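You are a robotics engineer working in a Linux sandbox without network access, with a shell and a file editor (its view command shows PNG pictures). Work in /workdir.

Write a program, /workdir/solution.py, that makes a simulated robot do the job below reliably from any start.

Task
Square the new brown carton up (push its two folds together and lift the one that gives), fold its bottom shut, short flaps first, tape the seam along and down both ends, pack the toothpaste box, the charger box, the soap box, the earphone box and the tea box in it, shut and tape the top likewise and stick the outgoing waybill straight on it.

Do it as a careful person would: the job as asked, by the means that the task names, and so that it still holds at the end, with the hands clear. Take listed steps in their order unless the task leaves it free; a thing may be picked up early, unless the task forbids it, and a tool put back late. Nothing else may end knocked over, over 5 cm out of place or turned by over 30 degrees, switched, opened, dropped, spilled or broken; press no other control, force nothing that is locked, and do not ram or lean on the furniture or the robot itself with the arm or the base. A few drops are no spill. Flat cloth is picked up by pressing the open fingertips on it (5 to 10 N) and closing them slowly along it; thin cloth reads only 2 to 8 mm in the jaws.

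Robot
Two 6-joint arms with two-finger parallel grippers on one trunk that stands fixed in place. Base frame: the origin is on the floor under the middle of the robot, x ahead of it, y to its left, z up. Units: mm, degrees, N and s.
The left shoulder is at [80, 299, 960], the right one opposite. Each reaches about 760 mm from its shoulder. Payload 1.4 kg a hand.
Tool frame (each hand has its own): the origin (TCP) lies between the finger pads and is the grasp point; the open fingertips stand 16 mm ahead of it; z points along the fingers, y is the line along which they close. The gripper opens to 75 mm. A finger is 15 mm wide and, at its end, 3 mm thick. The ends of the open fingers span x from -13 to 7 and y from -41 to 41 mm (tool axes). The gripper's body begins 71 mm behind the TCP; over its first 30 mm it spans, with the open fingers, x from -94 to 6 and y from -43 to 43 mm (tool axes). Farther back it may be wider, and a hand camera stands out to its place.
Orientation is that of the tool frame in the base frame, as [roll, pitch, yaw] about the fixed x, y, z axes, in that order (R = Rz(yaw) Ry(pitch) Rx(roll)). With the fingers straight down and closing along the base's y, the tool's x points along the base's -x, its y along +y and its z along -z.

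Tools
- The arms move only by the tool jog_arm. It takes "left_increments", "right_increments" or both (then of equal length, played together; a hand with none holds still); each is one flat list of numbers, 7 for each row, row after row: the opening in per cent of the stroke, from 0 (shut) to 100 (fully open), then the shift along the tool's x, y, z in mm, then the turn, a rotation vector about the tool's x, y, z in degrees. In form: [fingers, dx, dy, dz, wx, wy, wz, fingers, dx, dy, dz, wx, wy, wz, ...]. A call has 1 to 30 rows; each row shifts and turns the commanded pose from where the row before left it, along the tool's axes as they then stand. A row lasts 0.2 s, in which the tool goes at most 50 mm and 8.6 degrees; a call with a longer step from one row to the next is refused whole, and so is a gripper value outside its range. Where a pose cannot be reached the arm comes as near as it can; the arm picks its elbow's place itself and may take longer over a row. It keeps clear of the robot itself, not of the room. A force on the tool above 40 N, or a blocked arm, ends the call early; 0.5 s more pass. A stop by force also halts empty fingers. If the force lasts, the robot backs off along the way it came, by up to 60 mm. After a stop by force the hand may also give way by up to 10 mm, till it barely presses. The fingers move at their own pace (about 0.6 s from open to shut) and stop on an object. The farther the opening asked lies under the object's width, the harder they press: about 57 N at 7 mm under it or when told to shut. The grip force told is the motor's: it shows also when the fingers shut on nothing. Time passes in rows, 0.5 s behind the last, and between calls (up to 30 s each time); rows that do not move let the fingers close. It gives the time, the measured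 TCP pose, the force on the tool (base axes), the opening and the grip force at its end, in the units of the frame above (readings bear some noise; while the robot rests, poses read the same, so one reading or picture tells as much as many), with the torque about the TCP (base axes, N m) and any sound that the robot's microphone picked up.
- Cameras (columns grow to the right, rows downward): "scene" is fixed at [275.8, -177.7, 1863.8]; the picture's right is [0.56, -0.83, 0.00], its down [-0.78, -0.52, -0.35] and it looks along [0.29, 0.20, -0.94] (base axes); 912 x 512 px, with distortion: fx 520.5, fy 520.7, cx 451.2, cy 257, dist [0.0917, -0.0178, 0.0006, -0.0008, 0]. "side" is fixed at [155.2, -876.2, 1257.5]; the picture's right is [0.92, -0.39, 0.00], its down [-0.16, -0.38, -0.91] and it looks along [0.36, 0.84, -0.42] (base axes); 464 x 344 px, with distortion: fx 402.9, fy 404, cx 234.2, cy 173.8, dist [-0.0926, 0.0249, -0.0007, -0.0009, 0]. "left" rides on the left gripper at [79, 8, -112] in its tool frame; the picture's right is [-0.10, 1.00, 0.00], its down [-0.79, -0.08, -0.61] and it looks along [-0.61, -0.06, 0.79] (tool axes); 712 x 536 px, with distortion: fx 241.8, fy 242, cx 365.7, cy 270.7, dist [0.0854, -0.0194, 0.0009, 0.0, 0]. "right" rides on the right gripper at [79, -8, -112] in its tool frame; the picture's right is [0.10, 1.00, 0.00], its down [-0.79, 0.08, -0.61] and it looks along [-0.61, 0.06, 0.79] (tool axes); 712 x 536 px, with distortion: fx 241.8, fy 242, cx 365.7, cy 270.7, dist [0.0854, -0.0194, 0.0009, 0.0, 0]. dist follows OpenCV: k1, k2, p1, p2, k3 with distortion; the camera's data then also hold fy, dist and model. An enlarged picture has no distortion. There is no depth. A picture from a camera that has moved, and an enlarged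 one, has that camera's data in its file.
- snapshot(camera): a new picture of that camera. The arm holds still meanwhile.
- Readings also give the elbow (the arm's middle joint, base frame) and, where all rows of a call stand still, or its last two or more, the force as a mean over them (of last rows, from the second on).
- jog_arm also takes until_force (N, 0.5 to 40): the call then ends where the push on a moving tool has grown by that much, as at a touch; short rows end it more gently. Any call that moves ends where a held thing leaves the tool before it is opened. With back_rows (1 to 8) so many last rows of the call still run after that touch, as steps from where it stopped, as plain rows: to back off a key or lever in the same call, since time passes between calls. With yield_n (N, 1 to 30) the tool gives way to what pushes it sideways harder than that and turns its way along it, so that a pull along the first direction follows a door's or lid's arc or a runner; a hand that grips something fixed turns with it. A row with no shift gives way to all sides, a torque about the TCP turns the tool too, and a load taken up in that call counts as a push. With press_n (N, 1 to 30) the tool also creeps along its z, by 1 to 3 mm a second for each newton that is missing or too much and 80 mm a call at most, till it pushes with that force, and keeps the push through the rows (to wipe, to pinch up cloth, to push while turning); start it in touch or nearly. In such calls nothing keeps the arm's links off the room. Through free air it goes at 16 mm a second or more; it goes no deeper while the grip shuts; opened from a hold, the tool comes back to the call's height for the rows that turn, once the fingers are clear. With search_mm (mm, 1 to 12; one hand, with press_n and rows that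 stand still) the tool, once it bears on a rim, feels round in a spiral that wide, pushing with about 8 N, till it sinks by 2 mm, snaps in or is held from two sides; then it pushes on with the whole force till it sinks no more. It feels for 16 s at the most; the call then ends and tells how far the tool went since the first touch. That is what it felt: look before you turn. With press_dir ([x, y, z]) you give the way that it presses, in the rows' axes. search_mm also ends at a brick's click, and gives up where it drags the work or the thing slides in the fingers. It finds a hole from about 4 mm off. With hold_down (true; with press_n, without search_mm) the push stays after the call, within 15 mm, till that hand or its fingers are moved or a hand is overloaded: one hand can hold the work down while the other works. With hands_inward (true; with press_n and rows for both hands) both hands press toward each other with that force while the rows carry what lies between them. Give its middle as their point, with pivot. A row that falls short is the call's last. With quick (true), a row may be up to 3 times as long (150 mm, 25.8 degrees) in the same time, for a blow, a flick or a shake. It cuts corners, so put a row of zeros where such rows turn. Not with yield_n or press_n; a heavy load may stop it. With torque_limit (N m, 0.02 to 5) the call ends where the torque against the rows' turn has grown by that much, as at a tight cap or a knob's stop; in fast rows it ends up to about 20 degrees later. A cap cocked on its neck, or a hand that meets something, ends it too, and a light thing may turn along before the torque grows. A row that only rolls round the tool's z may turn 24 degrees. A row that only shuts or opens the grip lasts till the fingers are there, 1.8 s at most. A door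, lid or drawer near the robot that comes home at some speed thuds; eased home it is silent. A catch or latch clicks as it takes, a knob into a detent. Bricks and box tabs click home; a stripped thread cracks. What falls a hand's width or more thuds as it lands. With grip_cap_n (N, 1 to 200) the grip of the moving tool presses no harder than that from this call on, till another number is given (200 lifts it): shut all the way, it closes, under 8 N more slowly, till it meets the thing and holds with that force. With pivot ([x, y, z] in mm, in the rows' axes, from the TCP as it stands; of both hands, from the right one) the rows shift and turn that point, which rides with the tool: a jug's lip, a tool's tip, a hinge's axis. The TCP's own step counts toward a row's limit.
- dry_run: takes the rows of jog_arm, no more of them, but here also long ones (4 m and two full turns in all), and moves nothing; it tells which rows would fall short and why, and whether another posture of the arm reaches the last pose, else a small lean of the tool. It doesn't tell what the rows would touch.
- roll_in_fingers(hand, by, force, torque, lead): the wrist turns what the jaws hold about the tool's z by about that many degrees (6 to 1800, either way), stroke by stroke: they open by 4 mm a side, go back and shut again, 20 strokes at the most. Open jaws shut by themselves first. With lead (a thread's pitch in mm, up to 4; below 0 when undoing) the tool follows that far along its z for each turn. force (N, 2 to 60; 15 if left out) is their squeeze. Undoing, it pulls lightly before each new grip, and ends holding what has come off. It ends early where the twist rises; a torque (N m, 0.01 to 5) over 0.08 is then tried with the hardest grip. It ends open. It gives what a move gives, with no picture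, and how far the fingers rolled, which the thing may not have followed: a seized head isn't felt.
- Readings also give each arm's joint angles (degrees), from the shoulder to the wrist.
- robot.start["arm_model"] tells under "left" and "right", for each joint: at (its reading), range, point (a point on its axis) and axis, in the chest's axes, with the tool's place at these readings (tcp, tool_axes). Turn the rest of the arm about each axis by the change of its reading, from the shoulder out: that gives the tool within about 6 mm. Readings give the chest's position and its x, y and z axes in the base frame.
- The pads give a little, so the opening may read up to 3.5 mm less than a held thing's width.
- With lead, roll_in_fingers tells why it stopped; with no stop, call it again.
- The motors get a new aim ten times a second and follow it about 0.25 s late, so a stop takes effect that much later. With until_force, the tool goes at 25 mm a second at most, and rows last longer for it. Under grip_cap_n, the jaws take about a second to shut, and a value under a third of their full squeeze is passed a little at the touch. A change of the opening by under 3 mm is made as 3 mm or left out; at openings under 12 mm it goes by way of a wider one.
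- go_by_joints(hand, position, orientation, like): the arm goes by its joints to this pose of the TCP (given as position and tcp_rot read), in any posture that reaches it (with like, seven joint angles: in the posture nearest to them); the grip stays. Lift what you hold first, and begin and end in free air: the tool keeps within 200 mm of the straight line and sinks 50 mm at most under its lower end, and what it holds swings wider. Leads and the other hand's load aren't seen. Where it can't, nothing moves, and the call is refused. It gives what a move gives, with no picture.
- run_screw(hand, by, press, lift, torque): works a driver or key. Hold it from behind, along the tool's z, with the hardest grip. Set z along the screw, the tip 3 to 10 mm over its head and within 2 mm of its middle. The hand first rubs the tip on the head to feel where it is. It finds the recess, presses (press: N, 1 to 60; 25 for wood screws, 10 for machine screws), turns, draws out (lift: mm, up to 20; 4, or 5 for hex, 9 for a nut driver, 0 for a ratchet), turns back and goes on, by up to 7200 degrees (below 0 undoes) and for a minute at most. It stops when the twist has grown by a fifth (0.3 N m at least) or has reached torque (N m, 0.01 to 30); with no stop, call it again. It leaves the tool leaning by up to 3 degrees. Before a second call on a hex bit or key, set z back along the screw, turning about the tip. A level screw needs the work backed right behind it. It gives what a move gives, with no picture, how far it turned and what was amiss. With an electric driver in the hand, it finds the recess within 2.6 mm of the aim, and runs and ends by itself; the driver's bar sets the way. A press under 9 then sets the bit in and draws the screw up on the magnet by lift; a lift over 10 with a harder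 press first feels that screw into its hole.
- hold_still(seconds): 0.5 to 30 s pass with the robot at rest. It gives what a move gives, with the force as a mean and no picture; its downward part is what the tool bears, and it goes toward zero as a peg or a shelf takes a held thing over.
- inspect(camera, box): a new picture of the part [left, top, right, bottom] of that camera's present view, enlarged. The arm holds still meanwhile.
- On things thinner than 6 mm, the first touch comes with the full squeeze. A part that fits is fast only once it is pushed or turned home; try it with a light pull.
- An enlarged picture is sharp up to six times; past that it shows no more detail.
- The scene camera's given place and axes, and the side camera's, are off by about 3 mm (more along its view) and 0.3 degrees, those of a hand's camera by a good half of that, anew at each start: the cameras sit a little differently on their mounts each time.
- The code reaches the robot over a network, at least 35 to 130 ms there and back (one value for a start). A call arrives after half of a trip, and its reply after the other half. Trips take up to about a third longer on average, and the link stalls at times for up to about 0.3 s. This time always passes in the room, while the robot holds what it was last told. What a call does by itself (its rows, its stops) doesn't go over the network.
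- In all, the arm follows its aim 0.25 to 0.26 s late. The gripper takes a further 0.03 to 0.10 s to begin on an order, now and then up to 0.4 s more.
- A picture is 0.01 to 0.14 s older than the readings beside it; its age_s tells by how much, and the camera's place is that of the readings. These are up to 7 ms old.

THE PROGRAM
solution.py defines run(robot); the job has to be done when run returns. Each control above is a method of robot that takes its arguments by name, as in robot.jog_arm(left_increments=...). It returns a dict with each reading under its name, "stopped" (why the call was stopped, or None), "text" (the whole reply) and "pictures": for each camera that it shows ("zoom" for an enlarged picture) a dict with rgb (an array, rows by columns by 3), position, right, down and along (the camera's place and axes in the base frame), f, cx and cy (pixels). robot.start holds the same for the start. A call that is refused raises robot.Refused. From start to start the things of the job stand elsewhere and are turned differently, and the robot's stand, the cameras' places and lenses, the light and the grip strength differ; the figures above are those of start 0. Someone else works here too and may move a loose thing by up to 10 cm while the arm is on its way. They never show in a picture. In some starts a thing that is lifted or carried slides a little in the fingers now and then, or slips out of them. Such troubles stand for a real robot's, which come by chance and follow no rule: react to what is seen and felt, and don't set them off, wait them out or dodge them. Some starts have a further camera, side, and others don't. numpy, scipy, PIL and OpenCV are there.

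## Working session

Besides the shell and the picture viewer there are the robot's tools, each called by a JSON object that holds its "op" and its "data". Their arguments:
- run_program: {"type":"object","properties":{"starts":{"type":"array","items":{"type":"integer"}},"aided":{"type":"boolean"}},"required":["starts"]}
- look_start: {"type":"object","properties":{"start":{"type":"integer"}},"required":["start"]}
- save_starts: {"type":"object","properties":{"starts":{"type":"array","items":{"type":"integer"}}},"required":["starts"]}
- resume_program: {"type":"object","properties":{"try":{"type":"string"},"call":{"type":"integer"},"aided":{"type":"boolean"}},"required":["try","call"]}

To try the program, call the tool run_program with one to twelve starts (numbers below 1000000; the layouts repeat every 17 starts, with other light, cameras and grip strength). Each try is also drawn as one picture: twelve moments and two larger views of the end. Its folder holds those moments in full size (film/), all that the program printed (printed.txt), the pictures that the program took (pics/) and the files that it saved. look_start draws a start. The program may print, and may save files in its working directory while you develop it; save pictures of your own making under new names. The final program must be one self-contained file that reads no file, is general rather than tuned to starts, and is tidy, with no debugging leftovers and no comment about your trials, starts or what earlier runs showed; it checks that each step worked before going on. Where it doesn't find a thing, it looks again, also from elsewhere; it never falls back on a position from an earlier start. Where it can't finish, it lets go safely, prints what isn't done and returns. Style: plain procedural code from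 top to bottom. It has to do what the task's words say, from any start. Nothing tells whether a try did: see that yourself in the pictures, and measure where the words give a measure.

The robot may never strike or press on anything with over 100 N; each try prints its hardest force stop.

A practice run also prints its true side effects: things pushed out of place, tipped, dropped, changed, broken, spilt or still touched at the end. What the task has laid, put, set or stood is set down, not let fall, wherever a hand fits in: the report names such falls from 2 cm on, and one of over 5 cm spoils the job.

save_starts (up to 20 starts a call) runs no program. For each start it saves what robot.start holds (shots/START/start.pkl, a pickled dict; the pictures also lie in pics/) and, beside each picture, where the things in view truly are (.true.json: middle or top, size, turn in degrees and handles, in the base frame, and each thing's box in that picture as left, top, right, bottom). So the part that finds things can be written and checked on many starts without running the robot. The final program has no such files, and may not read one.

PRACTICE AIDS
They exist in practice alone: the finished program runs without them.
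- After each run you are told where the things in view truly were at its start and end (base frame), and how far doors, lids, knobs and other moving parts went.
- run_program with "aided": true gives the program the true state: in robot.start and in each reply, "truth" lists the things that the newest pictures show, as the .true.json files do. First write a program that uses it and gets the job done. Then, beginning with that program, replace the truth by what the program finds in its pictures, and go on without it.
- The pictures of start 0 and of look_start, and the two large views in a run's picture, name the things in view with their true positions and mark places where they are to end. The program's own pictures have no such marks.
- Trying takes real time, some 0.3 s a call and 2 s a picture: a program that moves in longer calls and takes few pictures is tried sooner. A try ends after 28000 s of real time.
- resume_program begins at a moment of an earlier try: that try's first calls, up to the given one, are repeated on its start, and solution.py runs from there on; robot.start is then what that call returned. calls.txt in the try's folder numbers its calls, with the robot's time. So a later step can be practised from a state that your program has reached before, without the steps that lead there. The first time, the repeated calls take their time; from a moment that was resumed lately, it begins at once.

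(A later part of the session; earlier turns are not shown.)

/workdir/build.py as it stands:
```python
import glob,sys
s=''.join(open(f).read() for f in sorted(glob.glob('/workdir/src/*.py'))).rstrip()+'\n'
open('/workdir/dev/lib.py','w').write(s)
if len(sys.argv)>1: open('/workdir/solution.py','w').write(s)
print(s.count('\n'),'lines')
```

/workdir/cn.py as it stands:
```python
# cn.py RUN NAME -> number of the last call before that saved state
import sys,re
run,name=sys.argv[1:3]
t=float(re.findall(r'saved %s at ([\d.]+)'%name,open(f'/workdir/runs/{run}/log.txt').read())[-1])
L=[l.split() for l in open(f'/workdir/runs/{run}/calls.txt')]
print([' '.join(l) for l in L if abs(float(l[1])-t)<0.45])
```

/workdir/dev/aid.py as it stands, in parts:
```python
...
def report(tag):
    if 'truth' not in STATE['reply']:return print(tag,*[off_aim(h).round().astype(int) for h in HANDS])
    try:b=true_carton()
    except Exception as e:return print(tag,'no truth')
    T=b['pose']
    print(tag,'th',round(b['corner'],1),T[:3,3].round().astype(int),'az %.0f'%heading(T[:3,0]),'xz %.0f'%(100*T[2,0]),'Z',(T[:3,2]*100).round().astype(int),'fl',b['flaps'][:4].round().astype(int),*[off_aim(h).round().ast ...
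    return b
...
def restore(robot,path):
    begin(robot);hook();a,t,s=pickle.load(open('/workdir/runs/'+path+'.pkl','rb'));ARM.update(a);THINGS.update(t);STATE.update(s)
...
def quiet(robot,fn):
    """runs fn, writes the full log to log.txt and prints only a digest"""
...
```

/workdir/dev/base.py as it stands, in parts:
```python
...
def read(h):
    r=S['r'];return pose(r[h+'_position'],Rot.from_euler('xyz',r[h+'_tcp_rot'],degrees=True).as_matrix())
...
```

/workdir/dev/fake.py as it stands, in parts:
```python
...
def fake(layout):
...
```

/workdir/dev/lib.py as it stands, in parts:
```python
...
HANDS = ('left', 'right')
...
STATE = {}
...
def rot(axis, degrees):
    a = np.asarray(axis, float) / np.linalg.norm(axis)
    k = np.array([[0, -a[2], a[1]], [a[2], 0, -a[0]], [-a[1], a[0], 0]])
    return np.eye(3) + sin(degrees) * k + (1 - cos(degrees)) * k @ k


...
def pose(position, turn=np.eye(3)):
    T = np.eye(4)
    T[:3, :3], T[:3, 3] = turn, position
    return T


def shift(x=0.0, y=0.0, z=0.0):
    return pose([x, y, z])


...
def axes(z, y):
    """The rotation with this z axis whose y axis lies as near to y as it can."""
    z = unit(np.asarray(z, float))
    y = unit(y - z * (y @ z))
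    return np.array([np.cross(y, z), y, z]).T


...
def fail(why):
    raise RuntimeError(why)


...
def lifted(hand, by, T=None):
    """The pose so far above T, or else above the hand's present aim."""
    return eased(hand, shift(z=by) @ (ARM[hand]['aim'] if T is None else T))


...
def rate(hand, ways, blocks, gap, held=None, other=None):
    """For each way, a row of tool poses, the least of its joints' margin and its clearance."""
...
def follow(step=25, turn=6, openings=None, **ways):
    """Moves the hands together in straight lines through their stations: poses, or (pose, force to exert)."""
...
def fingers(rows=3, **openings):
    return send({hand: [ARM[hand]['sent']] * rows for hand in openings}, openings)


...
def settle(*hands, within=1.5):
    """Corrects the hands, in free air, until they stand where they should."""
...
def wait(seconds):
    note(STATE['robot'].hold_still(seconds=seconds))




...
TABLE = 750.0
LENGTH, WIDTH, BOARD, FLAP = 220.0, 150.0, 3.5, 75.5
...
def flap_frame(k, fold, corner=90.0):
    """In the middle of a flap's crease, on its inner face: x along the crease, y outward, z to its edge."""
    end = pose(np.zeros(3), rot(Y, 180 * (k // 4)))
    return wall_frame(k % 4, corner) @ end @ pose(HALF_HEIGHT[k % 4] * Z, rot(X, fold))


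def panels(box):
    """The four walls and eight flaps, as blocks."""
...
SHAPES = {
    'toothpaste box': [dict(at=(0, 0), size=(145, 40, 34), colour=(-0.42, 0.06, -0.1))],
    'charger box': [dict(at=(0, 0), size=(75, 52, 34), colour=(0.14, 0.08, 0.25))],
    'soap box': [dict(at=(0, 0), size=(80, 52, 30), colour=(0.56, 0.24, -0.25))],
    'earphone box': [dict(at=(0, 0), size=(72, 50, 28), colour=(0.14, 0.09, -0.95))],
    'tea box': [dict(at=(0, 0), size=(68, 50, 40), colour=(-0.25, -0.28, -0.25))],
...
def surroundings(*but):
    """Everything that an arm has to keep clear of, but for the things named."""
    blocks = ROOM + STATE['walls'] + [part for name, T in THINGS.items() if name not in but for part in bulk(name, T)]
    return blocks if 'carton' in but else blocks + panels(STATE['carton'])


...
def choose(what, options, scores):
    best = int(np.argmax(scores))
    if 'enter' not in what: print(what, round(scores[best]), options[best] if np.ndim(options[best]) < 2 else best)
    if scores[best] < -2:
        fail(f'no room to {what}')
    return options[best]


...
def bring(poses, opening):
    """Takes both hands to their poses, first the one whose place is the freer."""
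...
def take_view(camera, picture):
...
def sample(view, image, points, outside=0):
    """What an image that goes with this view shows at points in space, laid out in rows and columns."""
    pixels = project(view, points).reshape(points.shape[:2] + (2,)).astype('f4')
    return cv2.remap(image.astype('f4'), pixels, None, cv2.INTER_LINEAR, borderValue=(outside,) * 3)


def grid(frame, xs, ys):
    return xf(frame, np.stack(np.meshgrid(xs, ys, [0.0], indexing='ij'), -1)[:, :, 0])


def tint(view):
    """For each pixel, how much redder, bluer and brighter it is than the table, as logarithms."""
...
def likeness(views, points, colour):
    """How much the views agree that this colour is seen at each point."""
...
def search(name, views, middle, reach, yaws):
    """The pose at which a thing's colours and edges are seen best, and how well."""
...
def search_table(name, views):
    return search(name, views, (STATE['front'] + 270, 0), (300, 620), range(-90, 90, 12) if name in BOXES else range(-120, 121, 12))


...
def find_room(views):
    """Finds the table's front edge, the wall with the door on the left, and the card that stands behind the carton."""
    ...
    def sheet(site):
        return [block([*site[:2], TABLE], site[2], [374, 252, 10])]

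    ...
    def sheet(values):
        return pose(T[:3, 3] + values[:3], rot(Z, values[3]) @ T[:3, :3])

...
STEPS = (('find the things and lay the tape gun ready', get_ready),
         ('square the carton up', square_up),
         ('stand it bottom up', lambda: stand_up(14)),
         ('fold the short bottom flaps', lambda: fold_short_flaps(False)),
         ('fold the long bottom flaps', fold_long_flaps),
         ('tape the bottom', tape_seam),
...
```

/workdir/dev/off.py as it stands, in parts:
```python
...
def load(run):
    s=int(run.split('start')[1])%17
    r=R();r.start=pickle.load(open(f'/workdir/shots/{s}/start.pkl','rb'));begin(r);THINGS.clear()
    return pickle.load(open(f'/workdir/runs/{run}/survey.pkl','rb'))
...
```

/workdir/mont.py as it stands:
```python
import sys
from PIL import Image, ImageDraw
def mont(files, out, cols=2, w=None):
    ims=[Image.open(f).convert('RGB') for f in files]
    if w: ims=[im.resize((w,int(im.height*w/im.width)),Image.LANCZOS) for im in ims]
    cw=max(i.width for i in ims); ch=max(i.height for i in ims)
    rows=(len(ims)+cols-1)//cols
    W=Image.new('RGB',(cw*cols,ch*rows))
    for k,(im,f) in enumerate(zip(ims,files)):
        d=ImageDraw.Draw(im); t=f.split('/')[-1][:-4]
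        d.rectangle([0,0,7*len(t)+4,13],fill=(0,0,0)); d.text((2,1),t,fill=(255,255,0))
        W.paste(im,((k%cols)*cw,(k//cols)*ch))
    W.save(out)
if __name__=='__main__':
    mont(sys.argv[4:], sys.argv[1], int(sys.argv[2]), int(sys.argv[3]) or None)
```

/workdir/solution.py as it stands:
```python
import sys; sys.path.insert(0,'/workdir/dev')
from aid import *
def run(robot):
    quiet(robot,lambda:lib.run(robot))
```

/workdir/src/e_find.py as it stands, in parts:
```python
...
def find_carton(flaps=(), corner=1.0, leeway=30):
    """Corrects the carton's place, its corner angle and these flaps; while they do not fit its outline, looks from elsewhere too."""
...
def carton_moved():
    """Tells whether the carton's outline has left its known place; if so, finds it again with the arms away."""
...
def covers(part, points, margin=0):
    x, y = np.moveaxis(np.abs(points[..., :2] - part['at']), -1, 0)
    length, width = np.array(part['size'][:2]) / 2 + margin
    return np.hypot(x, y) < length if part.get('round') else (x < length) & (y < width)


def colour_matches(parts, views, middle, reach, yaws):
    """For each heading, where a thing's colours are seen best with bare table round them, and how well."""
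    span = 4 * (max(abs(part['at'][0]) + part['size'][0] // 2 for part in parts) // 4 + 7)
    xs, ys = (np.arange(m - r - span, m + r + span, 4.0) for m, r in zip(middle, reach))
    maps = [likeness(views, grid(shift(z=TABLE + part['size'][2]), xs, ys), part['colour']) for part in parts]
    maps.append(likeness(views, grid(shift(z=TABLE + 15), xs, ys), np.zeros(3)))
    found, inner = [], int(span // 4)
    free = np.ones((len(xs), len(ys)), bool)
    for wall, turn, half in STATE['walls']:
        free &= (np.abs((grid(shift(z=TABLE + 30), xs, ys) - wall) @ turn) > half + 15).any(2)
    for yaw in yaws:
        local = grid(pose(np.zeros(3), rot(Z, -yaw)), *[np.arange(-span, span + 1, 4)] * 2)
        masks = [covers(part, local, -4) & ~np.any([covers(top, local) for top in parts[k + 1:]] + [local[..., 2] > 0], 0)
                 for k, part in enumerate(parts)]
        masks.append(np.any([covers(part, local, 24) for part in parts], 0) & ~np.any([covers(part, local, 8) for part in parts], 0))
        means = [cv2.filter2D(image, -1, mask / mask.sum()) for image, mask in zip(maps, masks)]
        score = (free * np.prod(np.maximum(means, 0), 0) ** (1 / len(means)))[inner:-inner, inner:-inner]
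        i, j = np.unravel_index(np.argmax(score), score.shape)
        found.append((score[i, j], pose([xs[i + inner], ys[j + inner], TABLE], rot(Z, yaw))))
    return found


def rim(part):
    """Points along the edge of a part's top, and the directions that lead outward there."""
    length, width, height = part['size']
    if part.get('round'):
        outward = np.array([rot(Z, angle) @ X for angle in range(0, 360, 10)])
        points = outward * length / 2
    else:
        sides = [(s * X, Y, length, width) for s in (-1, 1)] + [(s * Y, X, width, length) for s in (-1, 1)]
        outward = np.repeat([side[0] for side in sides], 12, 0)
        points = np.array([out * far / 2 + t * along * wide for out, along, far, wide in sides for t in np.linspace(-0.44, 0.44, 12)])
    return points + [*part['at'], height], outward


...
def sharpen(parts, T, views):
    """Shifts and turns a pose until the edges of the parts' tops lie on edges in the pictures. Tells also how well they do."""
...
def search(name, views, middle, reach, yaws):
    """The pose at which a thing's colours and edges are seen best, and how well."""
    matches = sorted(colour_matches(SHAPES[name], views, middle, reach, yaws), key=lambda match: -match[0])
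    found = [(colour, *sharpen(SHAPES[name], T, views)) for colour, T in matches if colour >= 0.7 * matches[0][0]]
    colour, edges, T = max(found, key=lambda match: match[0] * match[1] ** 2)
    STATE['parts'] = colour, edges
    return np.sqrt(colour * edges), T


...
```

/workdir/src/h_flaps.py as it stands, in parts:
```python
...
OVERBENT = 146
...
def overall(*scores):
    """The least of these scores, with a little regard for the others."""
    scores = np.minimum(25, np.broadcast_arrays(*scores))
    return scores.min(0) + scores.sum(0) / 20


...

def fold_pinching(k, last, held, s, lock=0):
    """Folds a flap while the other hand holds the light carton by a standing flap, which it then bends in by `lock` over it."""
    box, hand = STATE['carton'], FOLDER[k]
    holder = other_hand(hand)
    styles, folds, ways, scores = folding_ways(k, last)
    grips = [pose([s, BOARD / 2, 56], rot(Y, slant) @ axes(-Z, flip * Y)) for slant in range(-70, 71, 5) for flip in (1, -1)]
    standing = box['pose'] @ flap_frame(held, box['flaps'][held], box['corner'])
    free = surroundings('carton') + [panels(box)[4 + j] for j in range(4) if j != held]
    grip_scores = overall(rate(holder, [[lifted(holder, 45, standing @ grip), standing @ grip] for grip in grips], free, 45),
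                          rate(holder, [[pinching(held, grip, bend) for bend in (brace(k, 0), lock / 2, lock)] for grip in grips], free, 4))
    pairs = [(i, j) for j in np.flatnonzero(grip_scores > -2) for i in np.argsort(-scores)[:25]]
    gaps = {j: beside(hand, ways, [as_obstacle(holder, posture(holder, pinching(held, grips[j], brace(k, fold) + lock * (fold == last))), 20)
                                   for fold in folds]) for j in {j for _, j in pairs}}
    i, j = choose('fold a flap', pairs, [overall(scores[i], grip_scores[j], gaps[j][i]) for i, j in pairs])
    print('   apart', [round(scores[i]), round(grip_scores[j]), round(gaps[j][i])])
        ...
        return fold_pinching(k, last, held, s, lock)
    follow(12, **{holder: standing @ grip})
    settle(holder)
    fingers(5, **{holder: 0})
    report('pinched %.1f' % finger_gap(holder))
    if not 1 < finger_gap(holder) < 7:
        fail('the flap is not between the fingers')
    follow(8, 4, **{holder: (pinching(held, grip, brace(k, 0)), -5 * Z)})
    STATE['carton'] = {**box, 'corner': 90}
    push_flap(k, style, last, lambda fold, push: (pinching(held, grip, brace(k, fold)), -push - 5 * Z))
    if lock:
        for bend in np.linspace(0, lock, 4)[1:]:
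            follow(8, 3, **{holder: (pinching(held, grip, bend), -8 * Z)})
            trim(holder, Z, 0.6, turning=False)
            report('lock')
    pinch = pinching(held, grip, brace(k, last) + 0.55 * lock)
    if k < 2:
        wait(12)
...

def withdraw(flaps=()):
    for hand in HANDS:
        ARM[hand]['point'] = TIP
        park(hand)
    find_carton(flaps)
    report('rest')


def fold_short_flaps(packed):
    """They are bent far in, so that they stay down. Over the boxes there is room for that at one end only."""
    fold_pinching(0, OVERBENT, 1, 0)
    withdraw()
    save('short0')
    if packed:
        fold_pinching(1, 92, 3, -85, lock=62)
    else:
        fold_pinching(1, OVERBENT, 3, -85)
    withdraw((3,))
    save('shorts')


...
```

```bash
cd /workdir; L=runs/108_start28/log.txt; grep -n -E "squared|stands" runs/108_start*/log.txt | cut -c1-150; sed -n '/STEP 3/,$p' $L | sed -E 's/ +/ /g; s/\[ /[/g' | cut -c1-150 | head -16; echo; sed -n '/STEP 3/,$p' runs/108_start31/log.txt | sed -E 's/ +/ /g; s/\[ /[/g' | cut -c1-170; echo; ls runs | grep -E "^08[0-4]"; sed -E 's/ +/ /g; s/\[ /[/g' runs/083*/printed.txt | cut -c1-150| head -18; cat runs/108_start29/log.txt | cut -c1-100
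```

```text
runs/108_start28/log.txt:29:squared th 83.2 [375   9 828] az 90 xz -0 Z [-100    0    0] fl [0 0 0 0] [2 0 3] [-2  1  2] give 3 4
runs/108_start28/log.txt:37:stands th 78.1 [400 -63 876] az 140 xz -0 Z [  0   0 100] fl [ 0  0  0 11] [2 0 4] [-1  1  1] give 3 5
runs/108_start30/log.txt:30:squared th 81.2 [374  34 828] az 92 xz -0 Z [-100   -3    0] fl [0 0 0 0] [-1  0  0] [-2  1  0] give 4 5
runs/108_start30/log.txt:38:stands th 76.8 [395 -62 876] az 140 xz 0 Z [  0   0 100] fl [ 0  0  0 12] [-2  0  0] [-2  0  0] give 3 4
runs/108_start31/log.txt:29:squared th 84.1 [385  64 828] az 90 xz -0 Z [-100    0    0] fl [0 0 0 0] [-1  3 -2] [-2  1  3] give 5 3
runs/108_start31/log.txt:37:stands th 78.8 [384 -64 876] az 141 xz 0 Z [  0   0 100] fl [ 0  0  0 13] [-2  2 -2] [-2  0  2] give 4 4
runs/108_start32/log.txt:41:squared th 83.5 [382  25 828] az 90 xz -0 Z [-100   -1    0] fl [0 0 0 0] [0 1 3] [-2  0  1] give 2 3
runs/108_start32/log.txt:49:stands th 80.3 [393 -63 876] az 142 xz 0 Z [  0   0 100] fl [ 0  0  0 13] [1 1 3] [-2 -1  1] give 2 4
runs/108_start33/log.txt:35:squared th 81.9 [413  39 828] az 93 xz -0 Z [-100   -6    0] fl [0 0 0 0] [-3  0  1] [-3  0  1] give 3 3
runs/108_start33/log.txt:43:stands th 79.6 [409 -51 876] az 142 xz 0 Z [  0   0 100] fl [ 0  0  0 11] [-4  0  0] [ 0 -1 -1] give 2 5
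STEP 3 fold the short bottom flaps
fold a flap 11 (np.int64(76), np.int64(43))
 apart [9, 28, 14]
pinched 2.5 th 78.1 [401 -63 876] az 140 xz -0 Z [0 0 100] fl [0 0 0 1] [0 -1 -1] [0 0 0] give 5 6
flap 0 36 th 64.9 [381 -101 876] az 162 xz -0 Z [0 0 100] fl [13 17 -3 -6] [-11 -1 -6] [-2 0 -3] give 37 55
flap 0 49 th 63.9 [388 -106 876] az 162 xz 0 Z [0 0 100] fl [14 16 -4 -7] [-13 1 -4] [5 -4 -3] give 36 54
flap 0 49 th 63.9 [388 -106 876] az 162 xz -0 Z [0 0 100] fl [14 16 -4 -7] [-12 1 -4] [5 -4 -3] give 44 57
flap 0 49 th 64.2 [389 -106 876] az 161 xz -0 Z [0 0 100] fl [14 16 -4 -8] [-9 3 -4] [6 -5 -3] give 49 60
flap 0 49 th 64.7 [392 -107 877] az 159 xz 0 Z [0 0 100] fl [15 17 -4 -8] [-1 4 -4] [7 -8 -3] give 48 65
flap 0 49 th 64.6 [392 -105 877] az 159 xz 0 Z [0 0 100] fl [16 18 -5 -8] [0 5 -4] [6 -6 -3] give 50 69
flap 0 49 th 64.1 [392 -105 876] az 159 xz 0 Z [0 0 100] fl [16 18 -5 -8] [0 5 -4] [5 -5 -4] give 52 72
flap 0 49 th 63.3 [391 -104 876] az 159 xz 0 Z [0 0 100] fl [16 19 -5 -8] [-1 5 -4] [5 -4 -4] give 55 75
flap 0 62 th 63.0 [391 -105 876] az 159 xz -0 Z [0 0 100] fl [18 19 -6 -9] [-6 8 6] [3 -4 -4] give 43 67
flap 0 62 th 62.9 [391 -105 876] az 159 xz -0 Z [0 0 100] fl [18 19 -6 -9] [-6 8 5] [3 -3 -4] give 46 69
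flap 0 62 th 62.2 [391 -106 876] az 159 xz 0 Z [0 0 100] fl [25 19 -10 -10] [-1 2 2] [3 -4 -4] give 41 72
flap 0 75 th 60.6 [390 -107 877] az 160 xz -0 Z [0 0 100] fl [28 18 -13 -13] [1 -1 6] [2 -5 -4] give 39 63

STEP 3 fold the short bottom flaps
fold a flap 11 (np.int64(76), np.int64(43))
 apart [9, 28, 14]
pinched 2.6 th 79.3 [376 -57 876] az 142 xz -0 Z [0 0 100] fl [0 0 0 1] [1 0 -2] [-2 1 -1] give 2 8
flap 0 36 th 62.5 [357 -101 876] az 167 xz 0 Z [0 0 100] fl [13 16 -4 -6] [-21 -5 -7] [-2 5 -1] give 45 54
flap 0 36 th 63.9 [360 -101 876] az 165 xz 0 Z [0 0 100] fl [14 17 -4 -7] [-12 -2 -7] [0 0 -2] give 51 55
flap 0 36 th 65.2 [363 -100 877] az 163 xz 0 Z [0 0 100] fl [16 17 -4 -7] [-6 1 -7] [2 -1 -1] give 55 57
flap 0 36 th 66.2 [364 -99 877] az 162 xz 1 Z [1 -1 100] fl [17 17 -5 -6] [-3 3 -6] [2 -2 -1] give 57 58
flap 0 49 th 66.5 [370 -102 877] az 160 xz 0 Z [0 0 100] fl [18 17 -5 -6] [-3 8 1] [5 -8 -2] give 49 57
flap 0 49 th 66.2 [370 -103 876] az 160 xz 0 Z [0 0 100] fl [19 17 -6 -7] [-2 6 1] [6 -8 -2] give 51 62
flap 0 49 th 65.8 [371 -104 876] az 160 xz -0 Z [0 0 100] fl [19 17 -6 -7] [-1 6 1] [5 -8 -2] give 53 65
flap 0 49 th 64.9 [370 -103 877] az 160 xz 0 Z [0 0 100] fl [20 18 -7 -7] [0 5 1] [5 -6 -2] give 54 68
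flap 0 49 th 64.3 [370 -102 877] az 160 xz -0 Z [0 1 100] fl [21 18 -8 -7] [0 4 0] [4 -5 -2] give 55 71
cut short: stopped in row 1 (left hand): the arm was blocked (arm near the other arm); the commanded pose is now the measured one
Stopped: a flap does not fold. Not done: fold the short bottom flaps; fold the long bottom flaps; tape the bottom; turn the carton over; pack the boxes; fold the short to

080_start0
081_start0
082_start0
083_start0
084_start0
fold a flap 13 (np.int64(76), np.int64(33))
 apart [11, 30, 15]
pinched 2.6 th 81.0 [419 -37 876] az 142 xz -0 Z [0 0 100] fl [0 0 0 1 1 0 1 0] [1 1 0] [0 -1 0] give 1 7
braced th 90.3 [409 -31 876] az 142 xz 0 Z [0 0 100] fl [0 15 0 1 1 0 1 0] [1 1 0] [-9 4 -2] give 1 32
flap 0 36 th 89.3 [410 -34 876] az 143 xz 0 Z [0 0 100] fl [49 15 0 1 1 0 1 0] [-4 6 -14] [-10 7 -4] give 40 55
flap 0 49 th 89.2 [410 -36 876] az 144 xz 0 Z [0 0 100] fl [57 14 0 1 1 0 1 0] [0 1 -2] [-8 6 -4] give 26 46
flap 0 62 th 89.3 [410 -36 876] az 144 xz -0 Z [0 0 100] fl [69 11 0 1 1 0 1 0] [-2 2 0] [-7 3 -4] give 17 40
flap 0 75 th 88.9 [411 -36 876] az 144 xz -0 Z [0 0 100] fl [84 8 0 1 1 0 1 0] [-3 2 -4] [-5 2 -4] give 16 38
flap 0 88 th 88.4 [412 -37 876] az 144 xz 0 Z [0 0 100] fl [96 7 0 1 1 0 1 0] [-3 2 -2] [-3 0 -3] give 22 39
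flap 0 101 th 88.4 [413 -37 877] az 144 xz 0 Z [0 0 100] fl [110 7 0 1 1 0 1 0] [-4 3 -3] [-2 -2 -4] give 28 42
flap 0 114 th 88.3 [418 -40 876] az 143 xz 0 Z [0 0 100] fl [127 7 0 1 1 0 1 0] [-4 3 -4] [2 -7 -4] give 31 43
flap 0 127 th 88.3 [420 -42 878] az 143 xz 2 Z [1 -1 100] fl [144 9 0 1 1 0 1 0] [-5 4 -1] [5 -9 -3] give 26 43
flap 0 127 th 88.3 [420 -42 879] az 143 xz 2 Z [2 -1 100] fl [144 10 0 1 1 0 1 0] [-5 3 -1] [5 -8 -4] give 22 38
flap 0 127 th 88.3 [420 -43 879] az 143 xz 2 Z [2 -1 100] fl [144 10 0 1 1 0 1 0] [-4 2 -1] [5 -8 -3] give 19 33
flap 0 140 th 88.3 [420 -42 878] az 144 xz 1 Z [1 -1 100] fl [149 9 0 1 1 0 1 0] [0 -1 0] [5 -6 -4] give 24 34
flap 0 144 th 88.2 [420 -41 877] az 144 xz 1 Z [1 -1 100] fl [149 9 0 1 1 0 1 0] [2 -2 2] [5 -5 -4] give 29 32
 found [406. -42.] 143.9 89.6 [90. 6. 0. 0. 0. 0. 0. 0.] 0.94
rest th 88.5 [413 -36 876] az 144 xz -0 Z [0 0 100] fl [91 3 0 1 1 0 -1 0] [-2 0 -1] [-1 3 1] give 4 6
STEP 0 find the things and lay the tape gun ready
survey 0.67 0.4 0.71 0.7 0.64 0.69 0.58
  near charger box 0.33 [-14.   2.] -36
  near charger box 0.23 [-59. 110.] 62
  near charger box 0.22 [-59.  95.] -35
  near charger box 0.19 [-111.  133.] 8
Stopped: the charger box is not to be seen. Not done: find the things and lay the tape gun ready; sq
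```

```bash
cd /workdir; for s in 28 31; do python3 cn.py 108_start$s s2;python3 cn.py 108_start$s s3; done; sed -n '/STEP 1/,/STEP 3/p' runs/108_start28/log.txt | sed -E 's/ +/ /g; s/\[ /[/g' | cut -c1-120 | grep -E " th "
```

```text
['137 218.4 s jog_arm', '138 218.4 s inspect', '139 218.6 s snapshot', '140 218.7 s snapshot']
['156 247.6 s jog_arm', '157 247.6 s inspect', '158 247.9 s snapshot', '159 248.0 s snapshot']
['141 215.6 s jog_arm', '142 215.6 s inspect', '143 215.9 s snapshot', '144 215.9 s snapshot']
['163 245.3 s jog_arm', '164 245.4 s inspect', '165 245.7 s snapshot', '166 245.7 s snapshot']
dragged th 2.0 [375 -4 756] az 90 xz 0 Z [-100 1 0] fl [0 0 0 0] [5 0 4] [13 -3 4] give 65 41
slid th 2.0 [374 -4 756] az 90 xz 0 Z [-100 1 0] fl [0 0 0 0] [0 0 -1] [0 -3 0] give 7 8
left up th 6.9 [378 3 766] az 89 xz 9 Z [-100 2 0] fl [0 0 0 0] [3 -2 2] [0 15 -1] give 74 60
right up 14 th 27.8 [376 4 789] az 89 xz -0 Z [-100 1 0] fl [0 0 0 0] [0 -6 1] [0 14 8] give 45 62
open th 105.8 [375 24 836] az 89 xz 2 Z [-100 2 1] fl [0 0 0 0] [-2 -8 2] [-1 16 4] give 12 10
rests th 47.8 [374 -39 809] az 90 xz 0 Z [-100 1 0] fl [0 0 0 0] [0 1 -1] [-1 0 0] give 9 7
square th 102.0 [377 29 828] az 90 xz 1 Z [-100 0 0] fl [0 0 0 0] [6 3 6] [1 5 7] give 14 37
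over th 135.0 [385 81 806] az 90 xz -0 Z [-100 0 0] fl [0 0 0 0] [2 0 3] [8 1 12] give 3 32
squared th 83.2 [375 9 828] az 90 xz -0 Z [-100 0 0] fl [0 0 0 0] [2 0 3] [-2 1 2] give 3 4
pinched 2.8 th 81.1 [374 6 828] az 90 xz -0 Z [-100 0 0] fl [0 0 0 -11] [2 0 4] [2 -5 10] give 3 12
up th 81.3 [375 -83 910] az 141 xz 4 Z [-16 -26 95] fl [0 0 0 -1] [2 0 4] [-1 -1 -4] give 3 1
down th 78.1 [406 -56 883] az 140 xz 0 Z [-6 -8 99] fl [0 0 0 11] [2 0 4] [3 -3 7] give 3 9
stands th 78.1 [400 -63 876] az 140 xz -0 Z [0 0 100] fl [0 0 0 11] [2 0 4] [-1 1 1] give 3 5
```

```bash
cd /workdir && ls runs/108_start29/pics/*.png | sed 's/.*\///' | tr '\n' ' '; python3 mont.py view/m.png 3 520 $(ls runs/108_start29/pics/*_scene.png | head -2 | tail -1) $(ls runs/108_start29/pics/*_left.png | tail -8 | head -5)
```

```text
000_left.png 000_right.png 000_scene.png 000_side.png 003_scene.png 004_zoom.png 008_left.png 011_left.png 015_left.png 019_left.png 022_left.png 026_left.png 029_left.png 034_right.png 038_right.png 042_right.png 046_right.png 050_right.png 053_right.png 057_right.png 062_right.png 066_left.png 069_scene.png 072_right.png 076_right.png 079_right.png 083_left.png 086_scene.png 089_right.png 093_left.png 095_scene.png 098_right.png 101_right.png 105_left.png 107_scene.png 110_right.png 
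```

View /workdir/view/m.png

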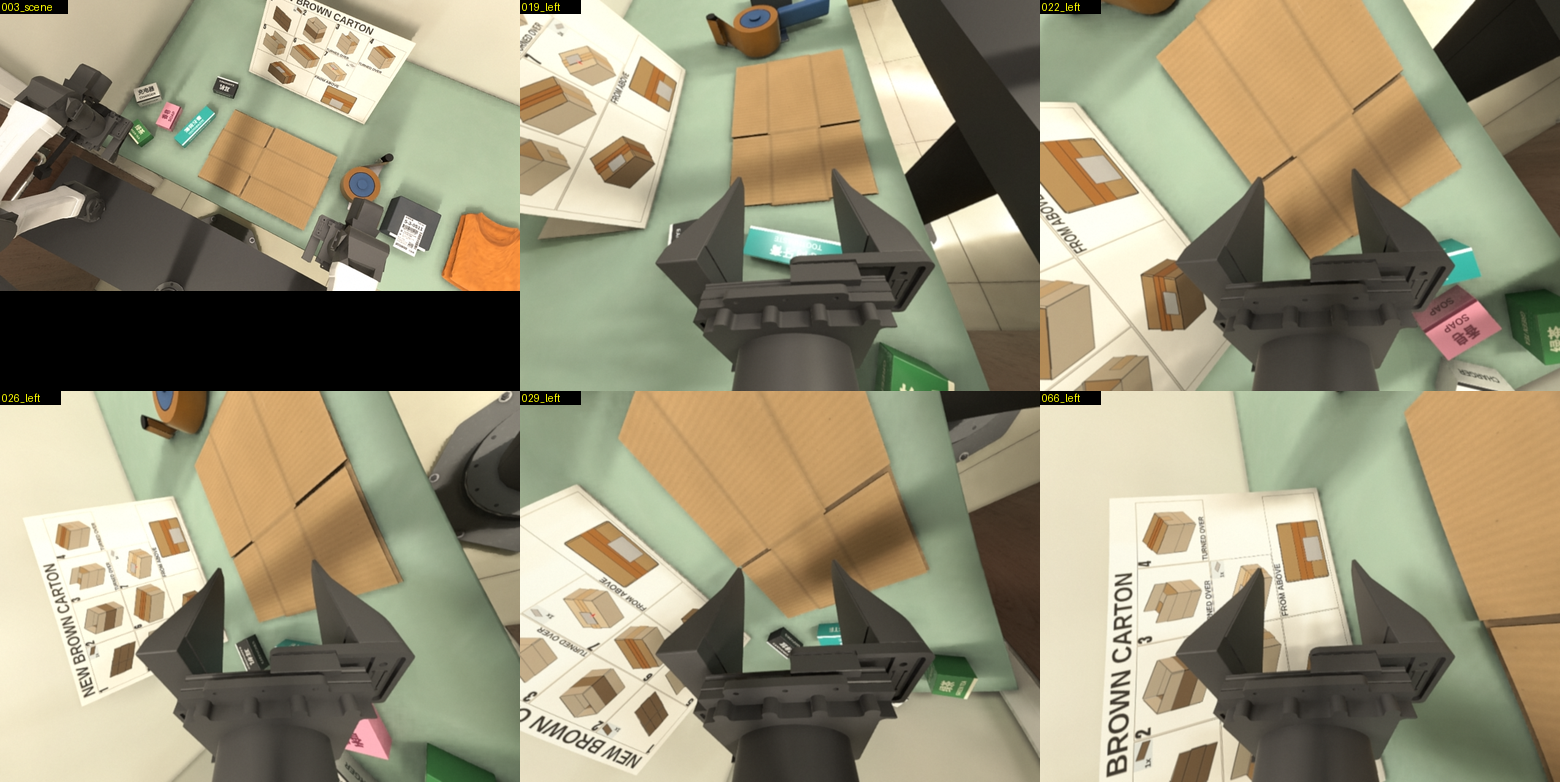

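```bash
cd /workdir && cat e1.py e4.py; grep -n "data.pkl" -B3 -A3 runs/095_start18/solution.py | head -40; python3 -c "
import json;d=json.load(open('runs/108_start29/pics/003_scene.json'));print(d)"
```

```text
import sys; sys.path.insert(0,'/workdir/dev')
from off import *
import glob
def true_pose(tr,n):
    k={'gun':'blue tape gun','feeder':'outgoing waybill'}.get(n,n)
    if k not in tr:return None
    at={'gun':[93.9,16.4,0],'feeder':[-36,0,0]}.get(n,[0,0,0]);R=rot(Z,tr[k]['yaw']+90*(n=='feeder'))
    return placed([*tr[k]['centre'][:2],TABLE],R,at)
def data(run):
    rest(run+'/state');d=pickle.load(open(f'/workdir/runs/{run}/data.pkl','rb'))
    tr=d[3];c=STATE['carton']
    # common offset from the flat carton's front wall
    off=panels(c)[2][0][:2]-tr['new brown carton']['centre'][:2] if 'new brown carton' in tr else 0
    off2=panels(c)[3][0][:2]-tr['new brown carton']['centre'][:2] if 'new brown carton' in tr else 0
    return (*d,min(off,off2,key=np.linalg.norm))
def err(T,G,off,period=180):
    if T is None or G is None:return '   -   '
    return '%3d %3d %3d'%(*(T[:2,3]-G[:2,3]-off).round(),round(wrap(heading(T[:3,0])-heading(G[:3,0]),period)))
RUNS=sorted(r.split('/')[-2] for r in glob.glob('/workdir/runs/09[5-9]*/data.pkl'))
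if __name__=='__main__':
  for run in RUNS:
    close,wide,near,tr,found,off=data(run)
    print(run,off.round(),len(wide),STATE['front'],STATE['left'],' | '.join(err(found.get(n),true_pose(tr,n),off) for n in SHAPES))
from e1 import *
mode=sys.argv[1]
for run in RUNS:
    close,wide,near,tr,found,off=data(run);o=[];t0=time.time()
    for n in SHAPES:
        G=true_pose(tr,n)
        if G is None and n=='gun':G=found[n].copy();G[:2,3]-=off
        if G is None or n not in near or (mode=='n1' and len(near[n])<2):o.append(' '*19);continue
        views={'w':wide,'n0':near[n][:1],'n1':near[n][1:]}[mode]
        if not views:o.append(' '*19);continue
        sc,T=search(n,views,*((G[:2,3],(130,130)) if mode!='w' else ((500,0),(340,660))),range(-90,90,12) if n in BOXES else range(-48,49,12))
        o.append('%2d %2d'%tuple(100*np.array(STATE['parts']))+' '+err(T,G,off)+'  ')
    print(run[-2:],'|'.join(o),round(time.time()-t0,1))
25-                    near[n]+=[look(hand)]+[look('scene')]*(n in('gun','soap box','tea box'))
26-        except RuntimeError as e:print(n,e)
27-    for v in close+wide+sum(near.values(),[]):v.pop('tint',None)
28:    pickle.dump((close,wide,near,tr,found),open('data.pkl','wb'))
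29-    save('state')
{'position': [175.2, -138.6, 1864.1], 'right': [0.4471, -0.8945, 0.0], 'down': [-0.8617, -0.4307, -0.2682], 'along': [0.2399, 0.1199, -0.9634], 'f': 631.9, 'cx': 451.2, 'cy': 257.0, 'fy': 632.3, 'dist': [0.0917, -0.0178, 0.0006, -0.0008, 0], 'model': 'radial', 'age_s': 0.042}
```

```bash
cd /workdir && cat > e5.py <<'E'
import sys; sys.path.insert(0,'/workdir/dev')
from fake import *
import json,importlib
def pic(f):
    d=json.load(open(f+'.json'));d['rgb']=np.array(Image.open(f+'.png').convert('RGB'));return d
r=fake(12);THINGS.clear()
v=take_view('scene',pic('runs/108_start29/pics/003_scene'));v['arms']=[]
P=grid(shift(z=784),np.arange(800,150,-2),np.arange(520,-200,-2))
t=sample(v,tint(v).transpose(1,2,0),P)
print(STATE['table colour'],t[181:186,62:68].mean((0,1)))
find_room([v]);print(STATE['front'],STATE['left'],STATE['walls'][-1])
for n in BOXES:
    s,T=search_table(n,[v]);print(n,round(s,2),np.round(STATE['parts'],2),T[:2,3])
s,T=search('charger box',[v],(437,389),(40,40),range(-90,90,12));print(s,STATE['parts'],T[:2,3])
L=likeness([v],P,SHAPES['charger box'][0]['colour'])
sheet([sample(v,v['rgb'],P),np.dstack([L*255]*3),np.dstack([likeness([v],P,np.zeros(3))*255]*3)],3,500)
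E
python3 e5.py
```

```text
{'scene': array([-0.1, -0.2,  5.2], dtype=float32)} [ 0.1  0.1 -0.2]
232 440 (array([820.3, -61.9, 872.2]), array([[ 0.9,  0. ,  0.5],
       [-0. ,  1. , -0. ],
       [-0.5,  0. ,  0.9]]), array([ 50., 210., 170.]))
toothpaste box 0.67 [0.6 0.8] [416.3 203.5]
charger box 0.4 [0.7 0.2] [ 695.3 -240.8]
soap box 0.72 [0.8 0.7] [410.5 295.5]
earphone box 0.69 [0.8 0.6] [572.8 177.5]
tea box 0.64 [0.6 0.7] [314.2 334.7]
0.5896410010288369 (np.float64(0.5798108633055707), np.float64(0.5996377993198397)) [445.8 394.2]
```

View /workdir/view/m.png

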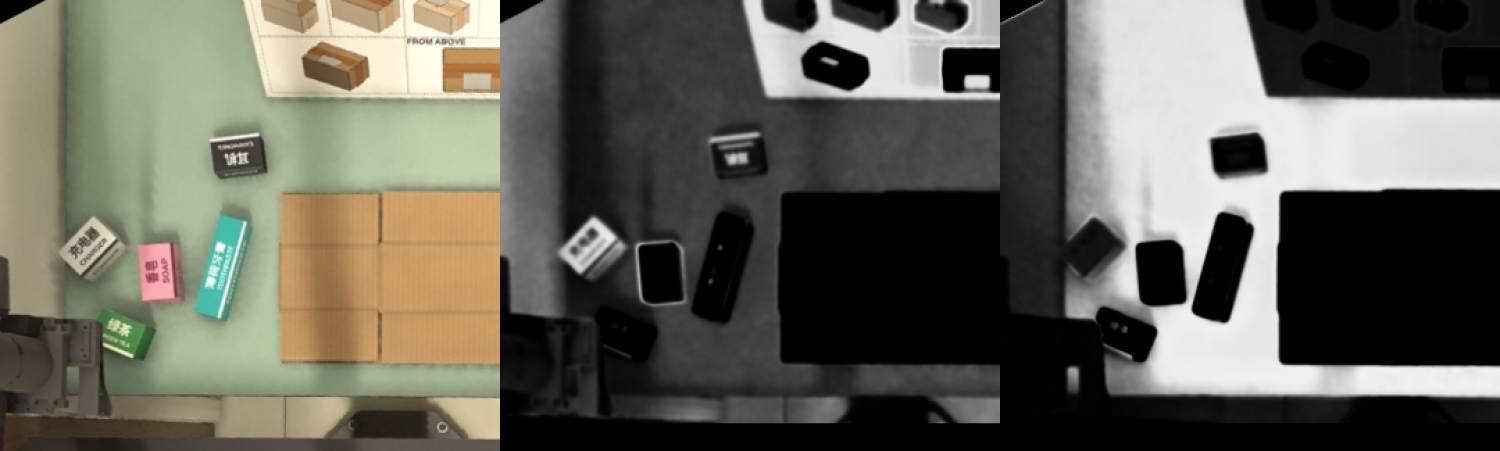

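```bash
cd /workdir && python3 - <<'E'
p='src/e_find.py';s=open(p).read()
a=s.index('def colour_matches');b=s.index('def rim(')
s=s[:a]+'''def colour_matches(parts, views, middle, reach, yaws):
    """The places, each with its likeliest headings, where a thing's colours are seen best with bare table round them, and how well."""
    span = 4 * (max(abs(part['at'][0]) + part['size'][0] // 2 for part in parts) // 4 + 7)
    xs, ys = (np.arange(m - r - span, m + r + span, 4.0) for m, r in zip(middle, reach))
    maps = [likeness(views, grid(shift(z=TABLE + part['size'][2]), xs, ys), part['colour']) for part in parts]
    maps.append(likeness(views, grid(shift(z=TABLE + 15), xs, ys), np.zeros(3)))
    points = grid(shift(z=TABLE + 30), xs, ys)
    free = (np.abs(points[..., :2] - middle) <= reach).all(2)
    for wall, turn, half in STATE['walls']:
        free &= (np.abs((points - wall) @ turn) > half + 20).any(2)
    scores = []
    for yaw in yaws:
        local = grid(pose(np.zeros(3), rot(Z, -yaw)), *[np.arange(-span, span + 1, 4)] * 2)
        masks = [covers(part, local, -4) & ~np.any([covers(top, local) for top in parts[k + 1:]] + [local[..., 2] > 0], 0)
                 for k, part in enumerate(parts)]
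        masks.append(np.any([covers(part, local, 24) for part in parts], 0) & ~np.any([covers(part, local, 8) for part in parts], 0))
        means = [cv2.filter2D(image, -1, mask / mask.sum()) for image, mask in zip(maps, masks)]
        scores.append(free * np.prod(np.maximum(means, 0), 0) ** (1 / len(means)))
    scores, found = np.array(scores).reshape(len(yaws), -1), []
    points = points.reshape(-1, 3) - 30 * Z
    for _ in range(3):
        near = np.linalg.norm(points - points[np.argmax(scores.max(0))], axis=1) < 50
        there = scores * near
        found += [(there[k].max(), pose(points[np.argmax(there[k])], rot(Z, yaws[k]))) for k in np.argsort(-there.max(1))[:6]]
        scores -= there
    return found


'''+s[b:]
s=s.replace("""    matches = sorted(colour_matches(SHAPES[name], views, middle, reach, yaws), key=lambda match: -match[0])
    found = [(colour, *sharpen(SHAPES[name], T, views)) for colour, T in matches if colour >= 0.7 * matches[0][0]]""","""    matches = colour_matches(SHAPES[name], views, middle, reach, yaws)
    found = [(colour, *sharpen(SHAPES[name], T, views)) for colour, T in matches if colour >= 0.6 * matches[0][0]]""")
open(p,'w').write(s)

p='src/h_flaps.py';s=open(p).read()
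s=s.replace('''def fold_pinching(k, last''','''def flap_grips(s):
    return [pose([s, BOARD / 2, 56], rot(Y, slant) @ axes(-Z, flip * Y)) for slant in range(-70, 71, 5) for flip in (1, -1)]


def true_up():
    """Pinches both short flaps and twists the standing carton square; it has sagged while it lay."""
    for _ in range(3):
        box, ways = STATE['carton'], {}
        if box['corner'] > 85.5:
            return
        for k, hand in enumerate(HANDS):
            tries = np.array([[box['pose'] @ flap_frame(k, 0, corner) @ grip for corner in (box['corner'], 102, 90)] for grip in flap_grips(0)])
            tries = np.concatenate([lifted(hand, 45, tries[:, :1]), tries, lifted(hand, 45, tries[:, 2:])], 1)
            free = surroundings('carton') + panels(box)[6:8]
            ways[hand] = choose('pinch a short flap', tries, overall(rate(hand, tries, free, 45), 25 + 20 * tries[:, 1, 2, 2] ** 2 - 20))
        bring({hand: way[0] for hand, way in ways.items()}, 60)
        if carton_moved():
            continue
        follow(12, **{hand: way[1] for hand, way in ways.items()})
        settle(*HANDS)
        fingers(5, left=0, right=0)
        report('pinched')
        for k in (2, 3):
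            follow(8, 3, **{hand: way[k] for hand, way in ways.items()})
            report('twisted')
            wait(5 if k == 2 else 0.5)
        fingers(4, left=40, right=40)
        follow(15, **{hand: way[4] for hand, way in ways.items()})
        STATE['carton'] = {**box, 'corner': 88}
        withdraw(corner=6)
    if STATE['carton']['corner'] < 83:
        fail('the carton does not stay square')


def fold_pinching(k, last''')
s=s.replace("""    grips = [pose([s, BOARD / 2, 56], rot(Y, slant) @ axes(-Z, flip * Y)) for slant in range(-70, 71, 5) for flip in (1, -1)]
    standing""","""    grips = flap_grips(s)
    standing""")
s=s.replace("def withdraw(flaps=()):","def withdraw(flaps=(), corner=1.0):").replace("    find_carton(flaps)\n","    find_carton(flaps, corner)\n")
s=s.replace("""    fold_pinching(0, OVERBENT, 1, 0)""","""    true_up()
    fold_pinching(0, OVERBENT, 1, 0)""")
s=s.replace("""    STATE['carton'] = {**box, 'corner': 90}
    push_flap""","""    report('braced')
    STATE['carton'] = {**box, 'corner': 90}
    push_flap""")
open(p,'w').write(s)
E
python3 build.py; python3 e5.py | tail -7; python3 e4.py w; python3 e4.py n0
cat > res.py <<'E'
# res.py RUN STEP -> writes solution.py that resumes the job at that step, prints the call number
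import sys,re
run,k=sys.argv[1],int(sys.argv[2]);last=sys.argv[3] if len(sys.argv)>3 else '99'
open('/workdir/solution.py','w').write(f'''import sys; sys.path.insert(0,'/workdir/dev')
from aid import *
def run(robot):
    restore(robot,'{run}/s{k}');lib.STEPS=STEPS[:{last}]
    quiet(robot,lambda:lib.run(robot,{k}))
''')
t=float(re.findall(r'saved s%d at ([\d.]+)'%k,open(f'/workdir/runs/{run}/log.txt').read())[-1])
L=[l.split() for l in open(f'/workdir/runs/{run}/calls.txt')]
print([' '.join(l) for l in L if abs(float(l[1])-t)<0.06])
E
python3 res.py 108_start28 3
```

```text
2070 lines
       [-0.5,  0. ,  0.9]]), array([ 50., 210., 170.]))
toothpaste box 0.67 [0.6 0.8] [416.3 203.5]
charger box 0.4 [0.7 0.2] [ 695.2 -240.9]
soap box 0.72 [0.8 0.7] [410.5 295.5]
earphone box 0.69 [0.8 0.6] [572.8 177.5]
tea box 0.64 [0.6 0.7] [314.2 334.7]
0.5896410010288369 (np.float64(0.5798108633055707), np.float64(0.5996377993198397)) [445.8 394.2]
18 58 64   0   1   0  |72 51   1  -2   0  |68 65  -1   0  -1  |71 44   1  -1   0  |59 63  -1   0   0  |55 74   5  -2   0  |66 61  -2  -4   0   10.1
19 54 77  -5  -1   0  |74 59   2  -1  -1  |73 69   2  -2   0  |81 62  -1  -1   0  |65 65  -2   2   0  |57 69   0   0   0  |57 35  -1   0  -1   8.8
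20 38 62  -7   1   0  |83 61  -6   3   0  |57 63  -2   0   2  |80 54  -8   4   0  |69 58  -5   2   1  |54 68   7   1  -1  |61 60   2   1   0   6.7
21 49 77   1   1   0  |88 63   2   0   0  |79 73   0   1   1  |76 70   2   0   1  |67 66   5  -9  -1  |58 75   6   1  -1  |69 42   1  -1   1   5.3
23 64 52   5  -1   0  |72 45  -4  -3   1  |80 52  -2   0   0  |75 41   0   0   0  |48 34   0  -1   1  |50 65   9  -3   1  |66 52   0  -1   0   6.5
24 47 78   2   1   0  |68 42  -1  -2  -1  |66 54   2  -1   0  |78 64   1  -1   0  |63 58  -2   0   0  |45 62   4   1  -2  |65 46 -10 -10  -1   8.3
25 37 76   3   2   0  |66 38   3  -1   3  |71 54   0  -1   0  |73 52   0  -3   1  |69 60  -1  -1   0  |56 69   6   1   0  |58 48  -5  -3   0   5.3
27 55 73  -1   0  -1  |89 42  -2   0  -1  |79 58   0  -1   0  |70 56   0  -2  -1  |63 66   0  -2  -1  |58 65   5   1  -1  |62 36   3  -1   0   5.3
18 44 85   2   2  -1  |68 72   0   0   0  |69 72  -1   2  -1  |75 70  -3  -2   0  |48 81   1  -1  -1  |62 79   4  -4   1  |64 66  -3  -3   0   2.5
19 44 79  -2   0   0  |69 70   0   4  -1  |71 82  -1   3   0  |78 78   2  -2   0  |58 82   0   2   0  |59 71   5  -4   2  |55 72   1  -3   0   2.2
20 41 84  -5   2   0  |60 74  -5   2   0  |34 64  -9   4  -8  |75 64  -2   2   0  |66 75  -5   4   0  |57 79   8   0   0  |64 68   2   2   1   2.2
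21 42 87  -1   3  -1  |87 78   0   0  -1  |73 88  -1   1   0  |65 77  -1   4   0  |60 80   0   1  -1  |59 70   6  -2   0  |62 66  -4  -3   0   1.9
23 57 76  -3   7   0  |52 67  -4  10   1  |73 75  -7   5   0  |60 78  -6   7   0  |52 84  -3   3   0  |65 79   8  -2   0  |60 69   2  -1   1   2.2
24 45 80   1   0  -1  |79 73   1  -2  -1  |58 87   2  -1  -1  |82 75   2  -4  -1  |50 83   4  -1  -1  |44 69  -3  -3  -2  |64 65 -11  -8  -1   1.8
25 50 80   4   0   0  |79 75   4   0   0  |53 86   4  -2   1  |56 75   6  -5  -1  |68 82   4  -2   0  |58 70   6  -4   0  |58 70  -3  -1   0   2.0
27 42 83   0   1   0  |78 56  -5   1   0  |74 71   0   2   0  |65 70   0   0  -1  |54 81   1   1   0  |53 76   2  -5  -1  |64 69  -6  -9  -1   2.0
['156 247.6 s jog_arm', '157 247.6 s inspect']
```

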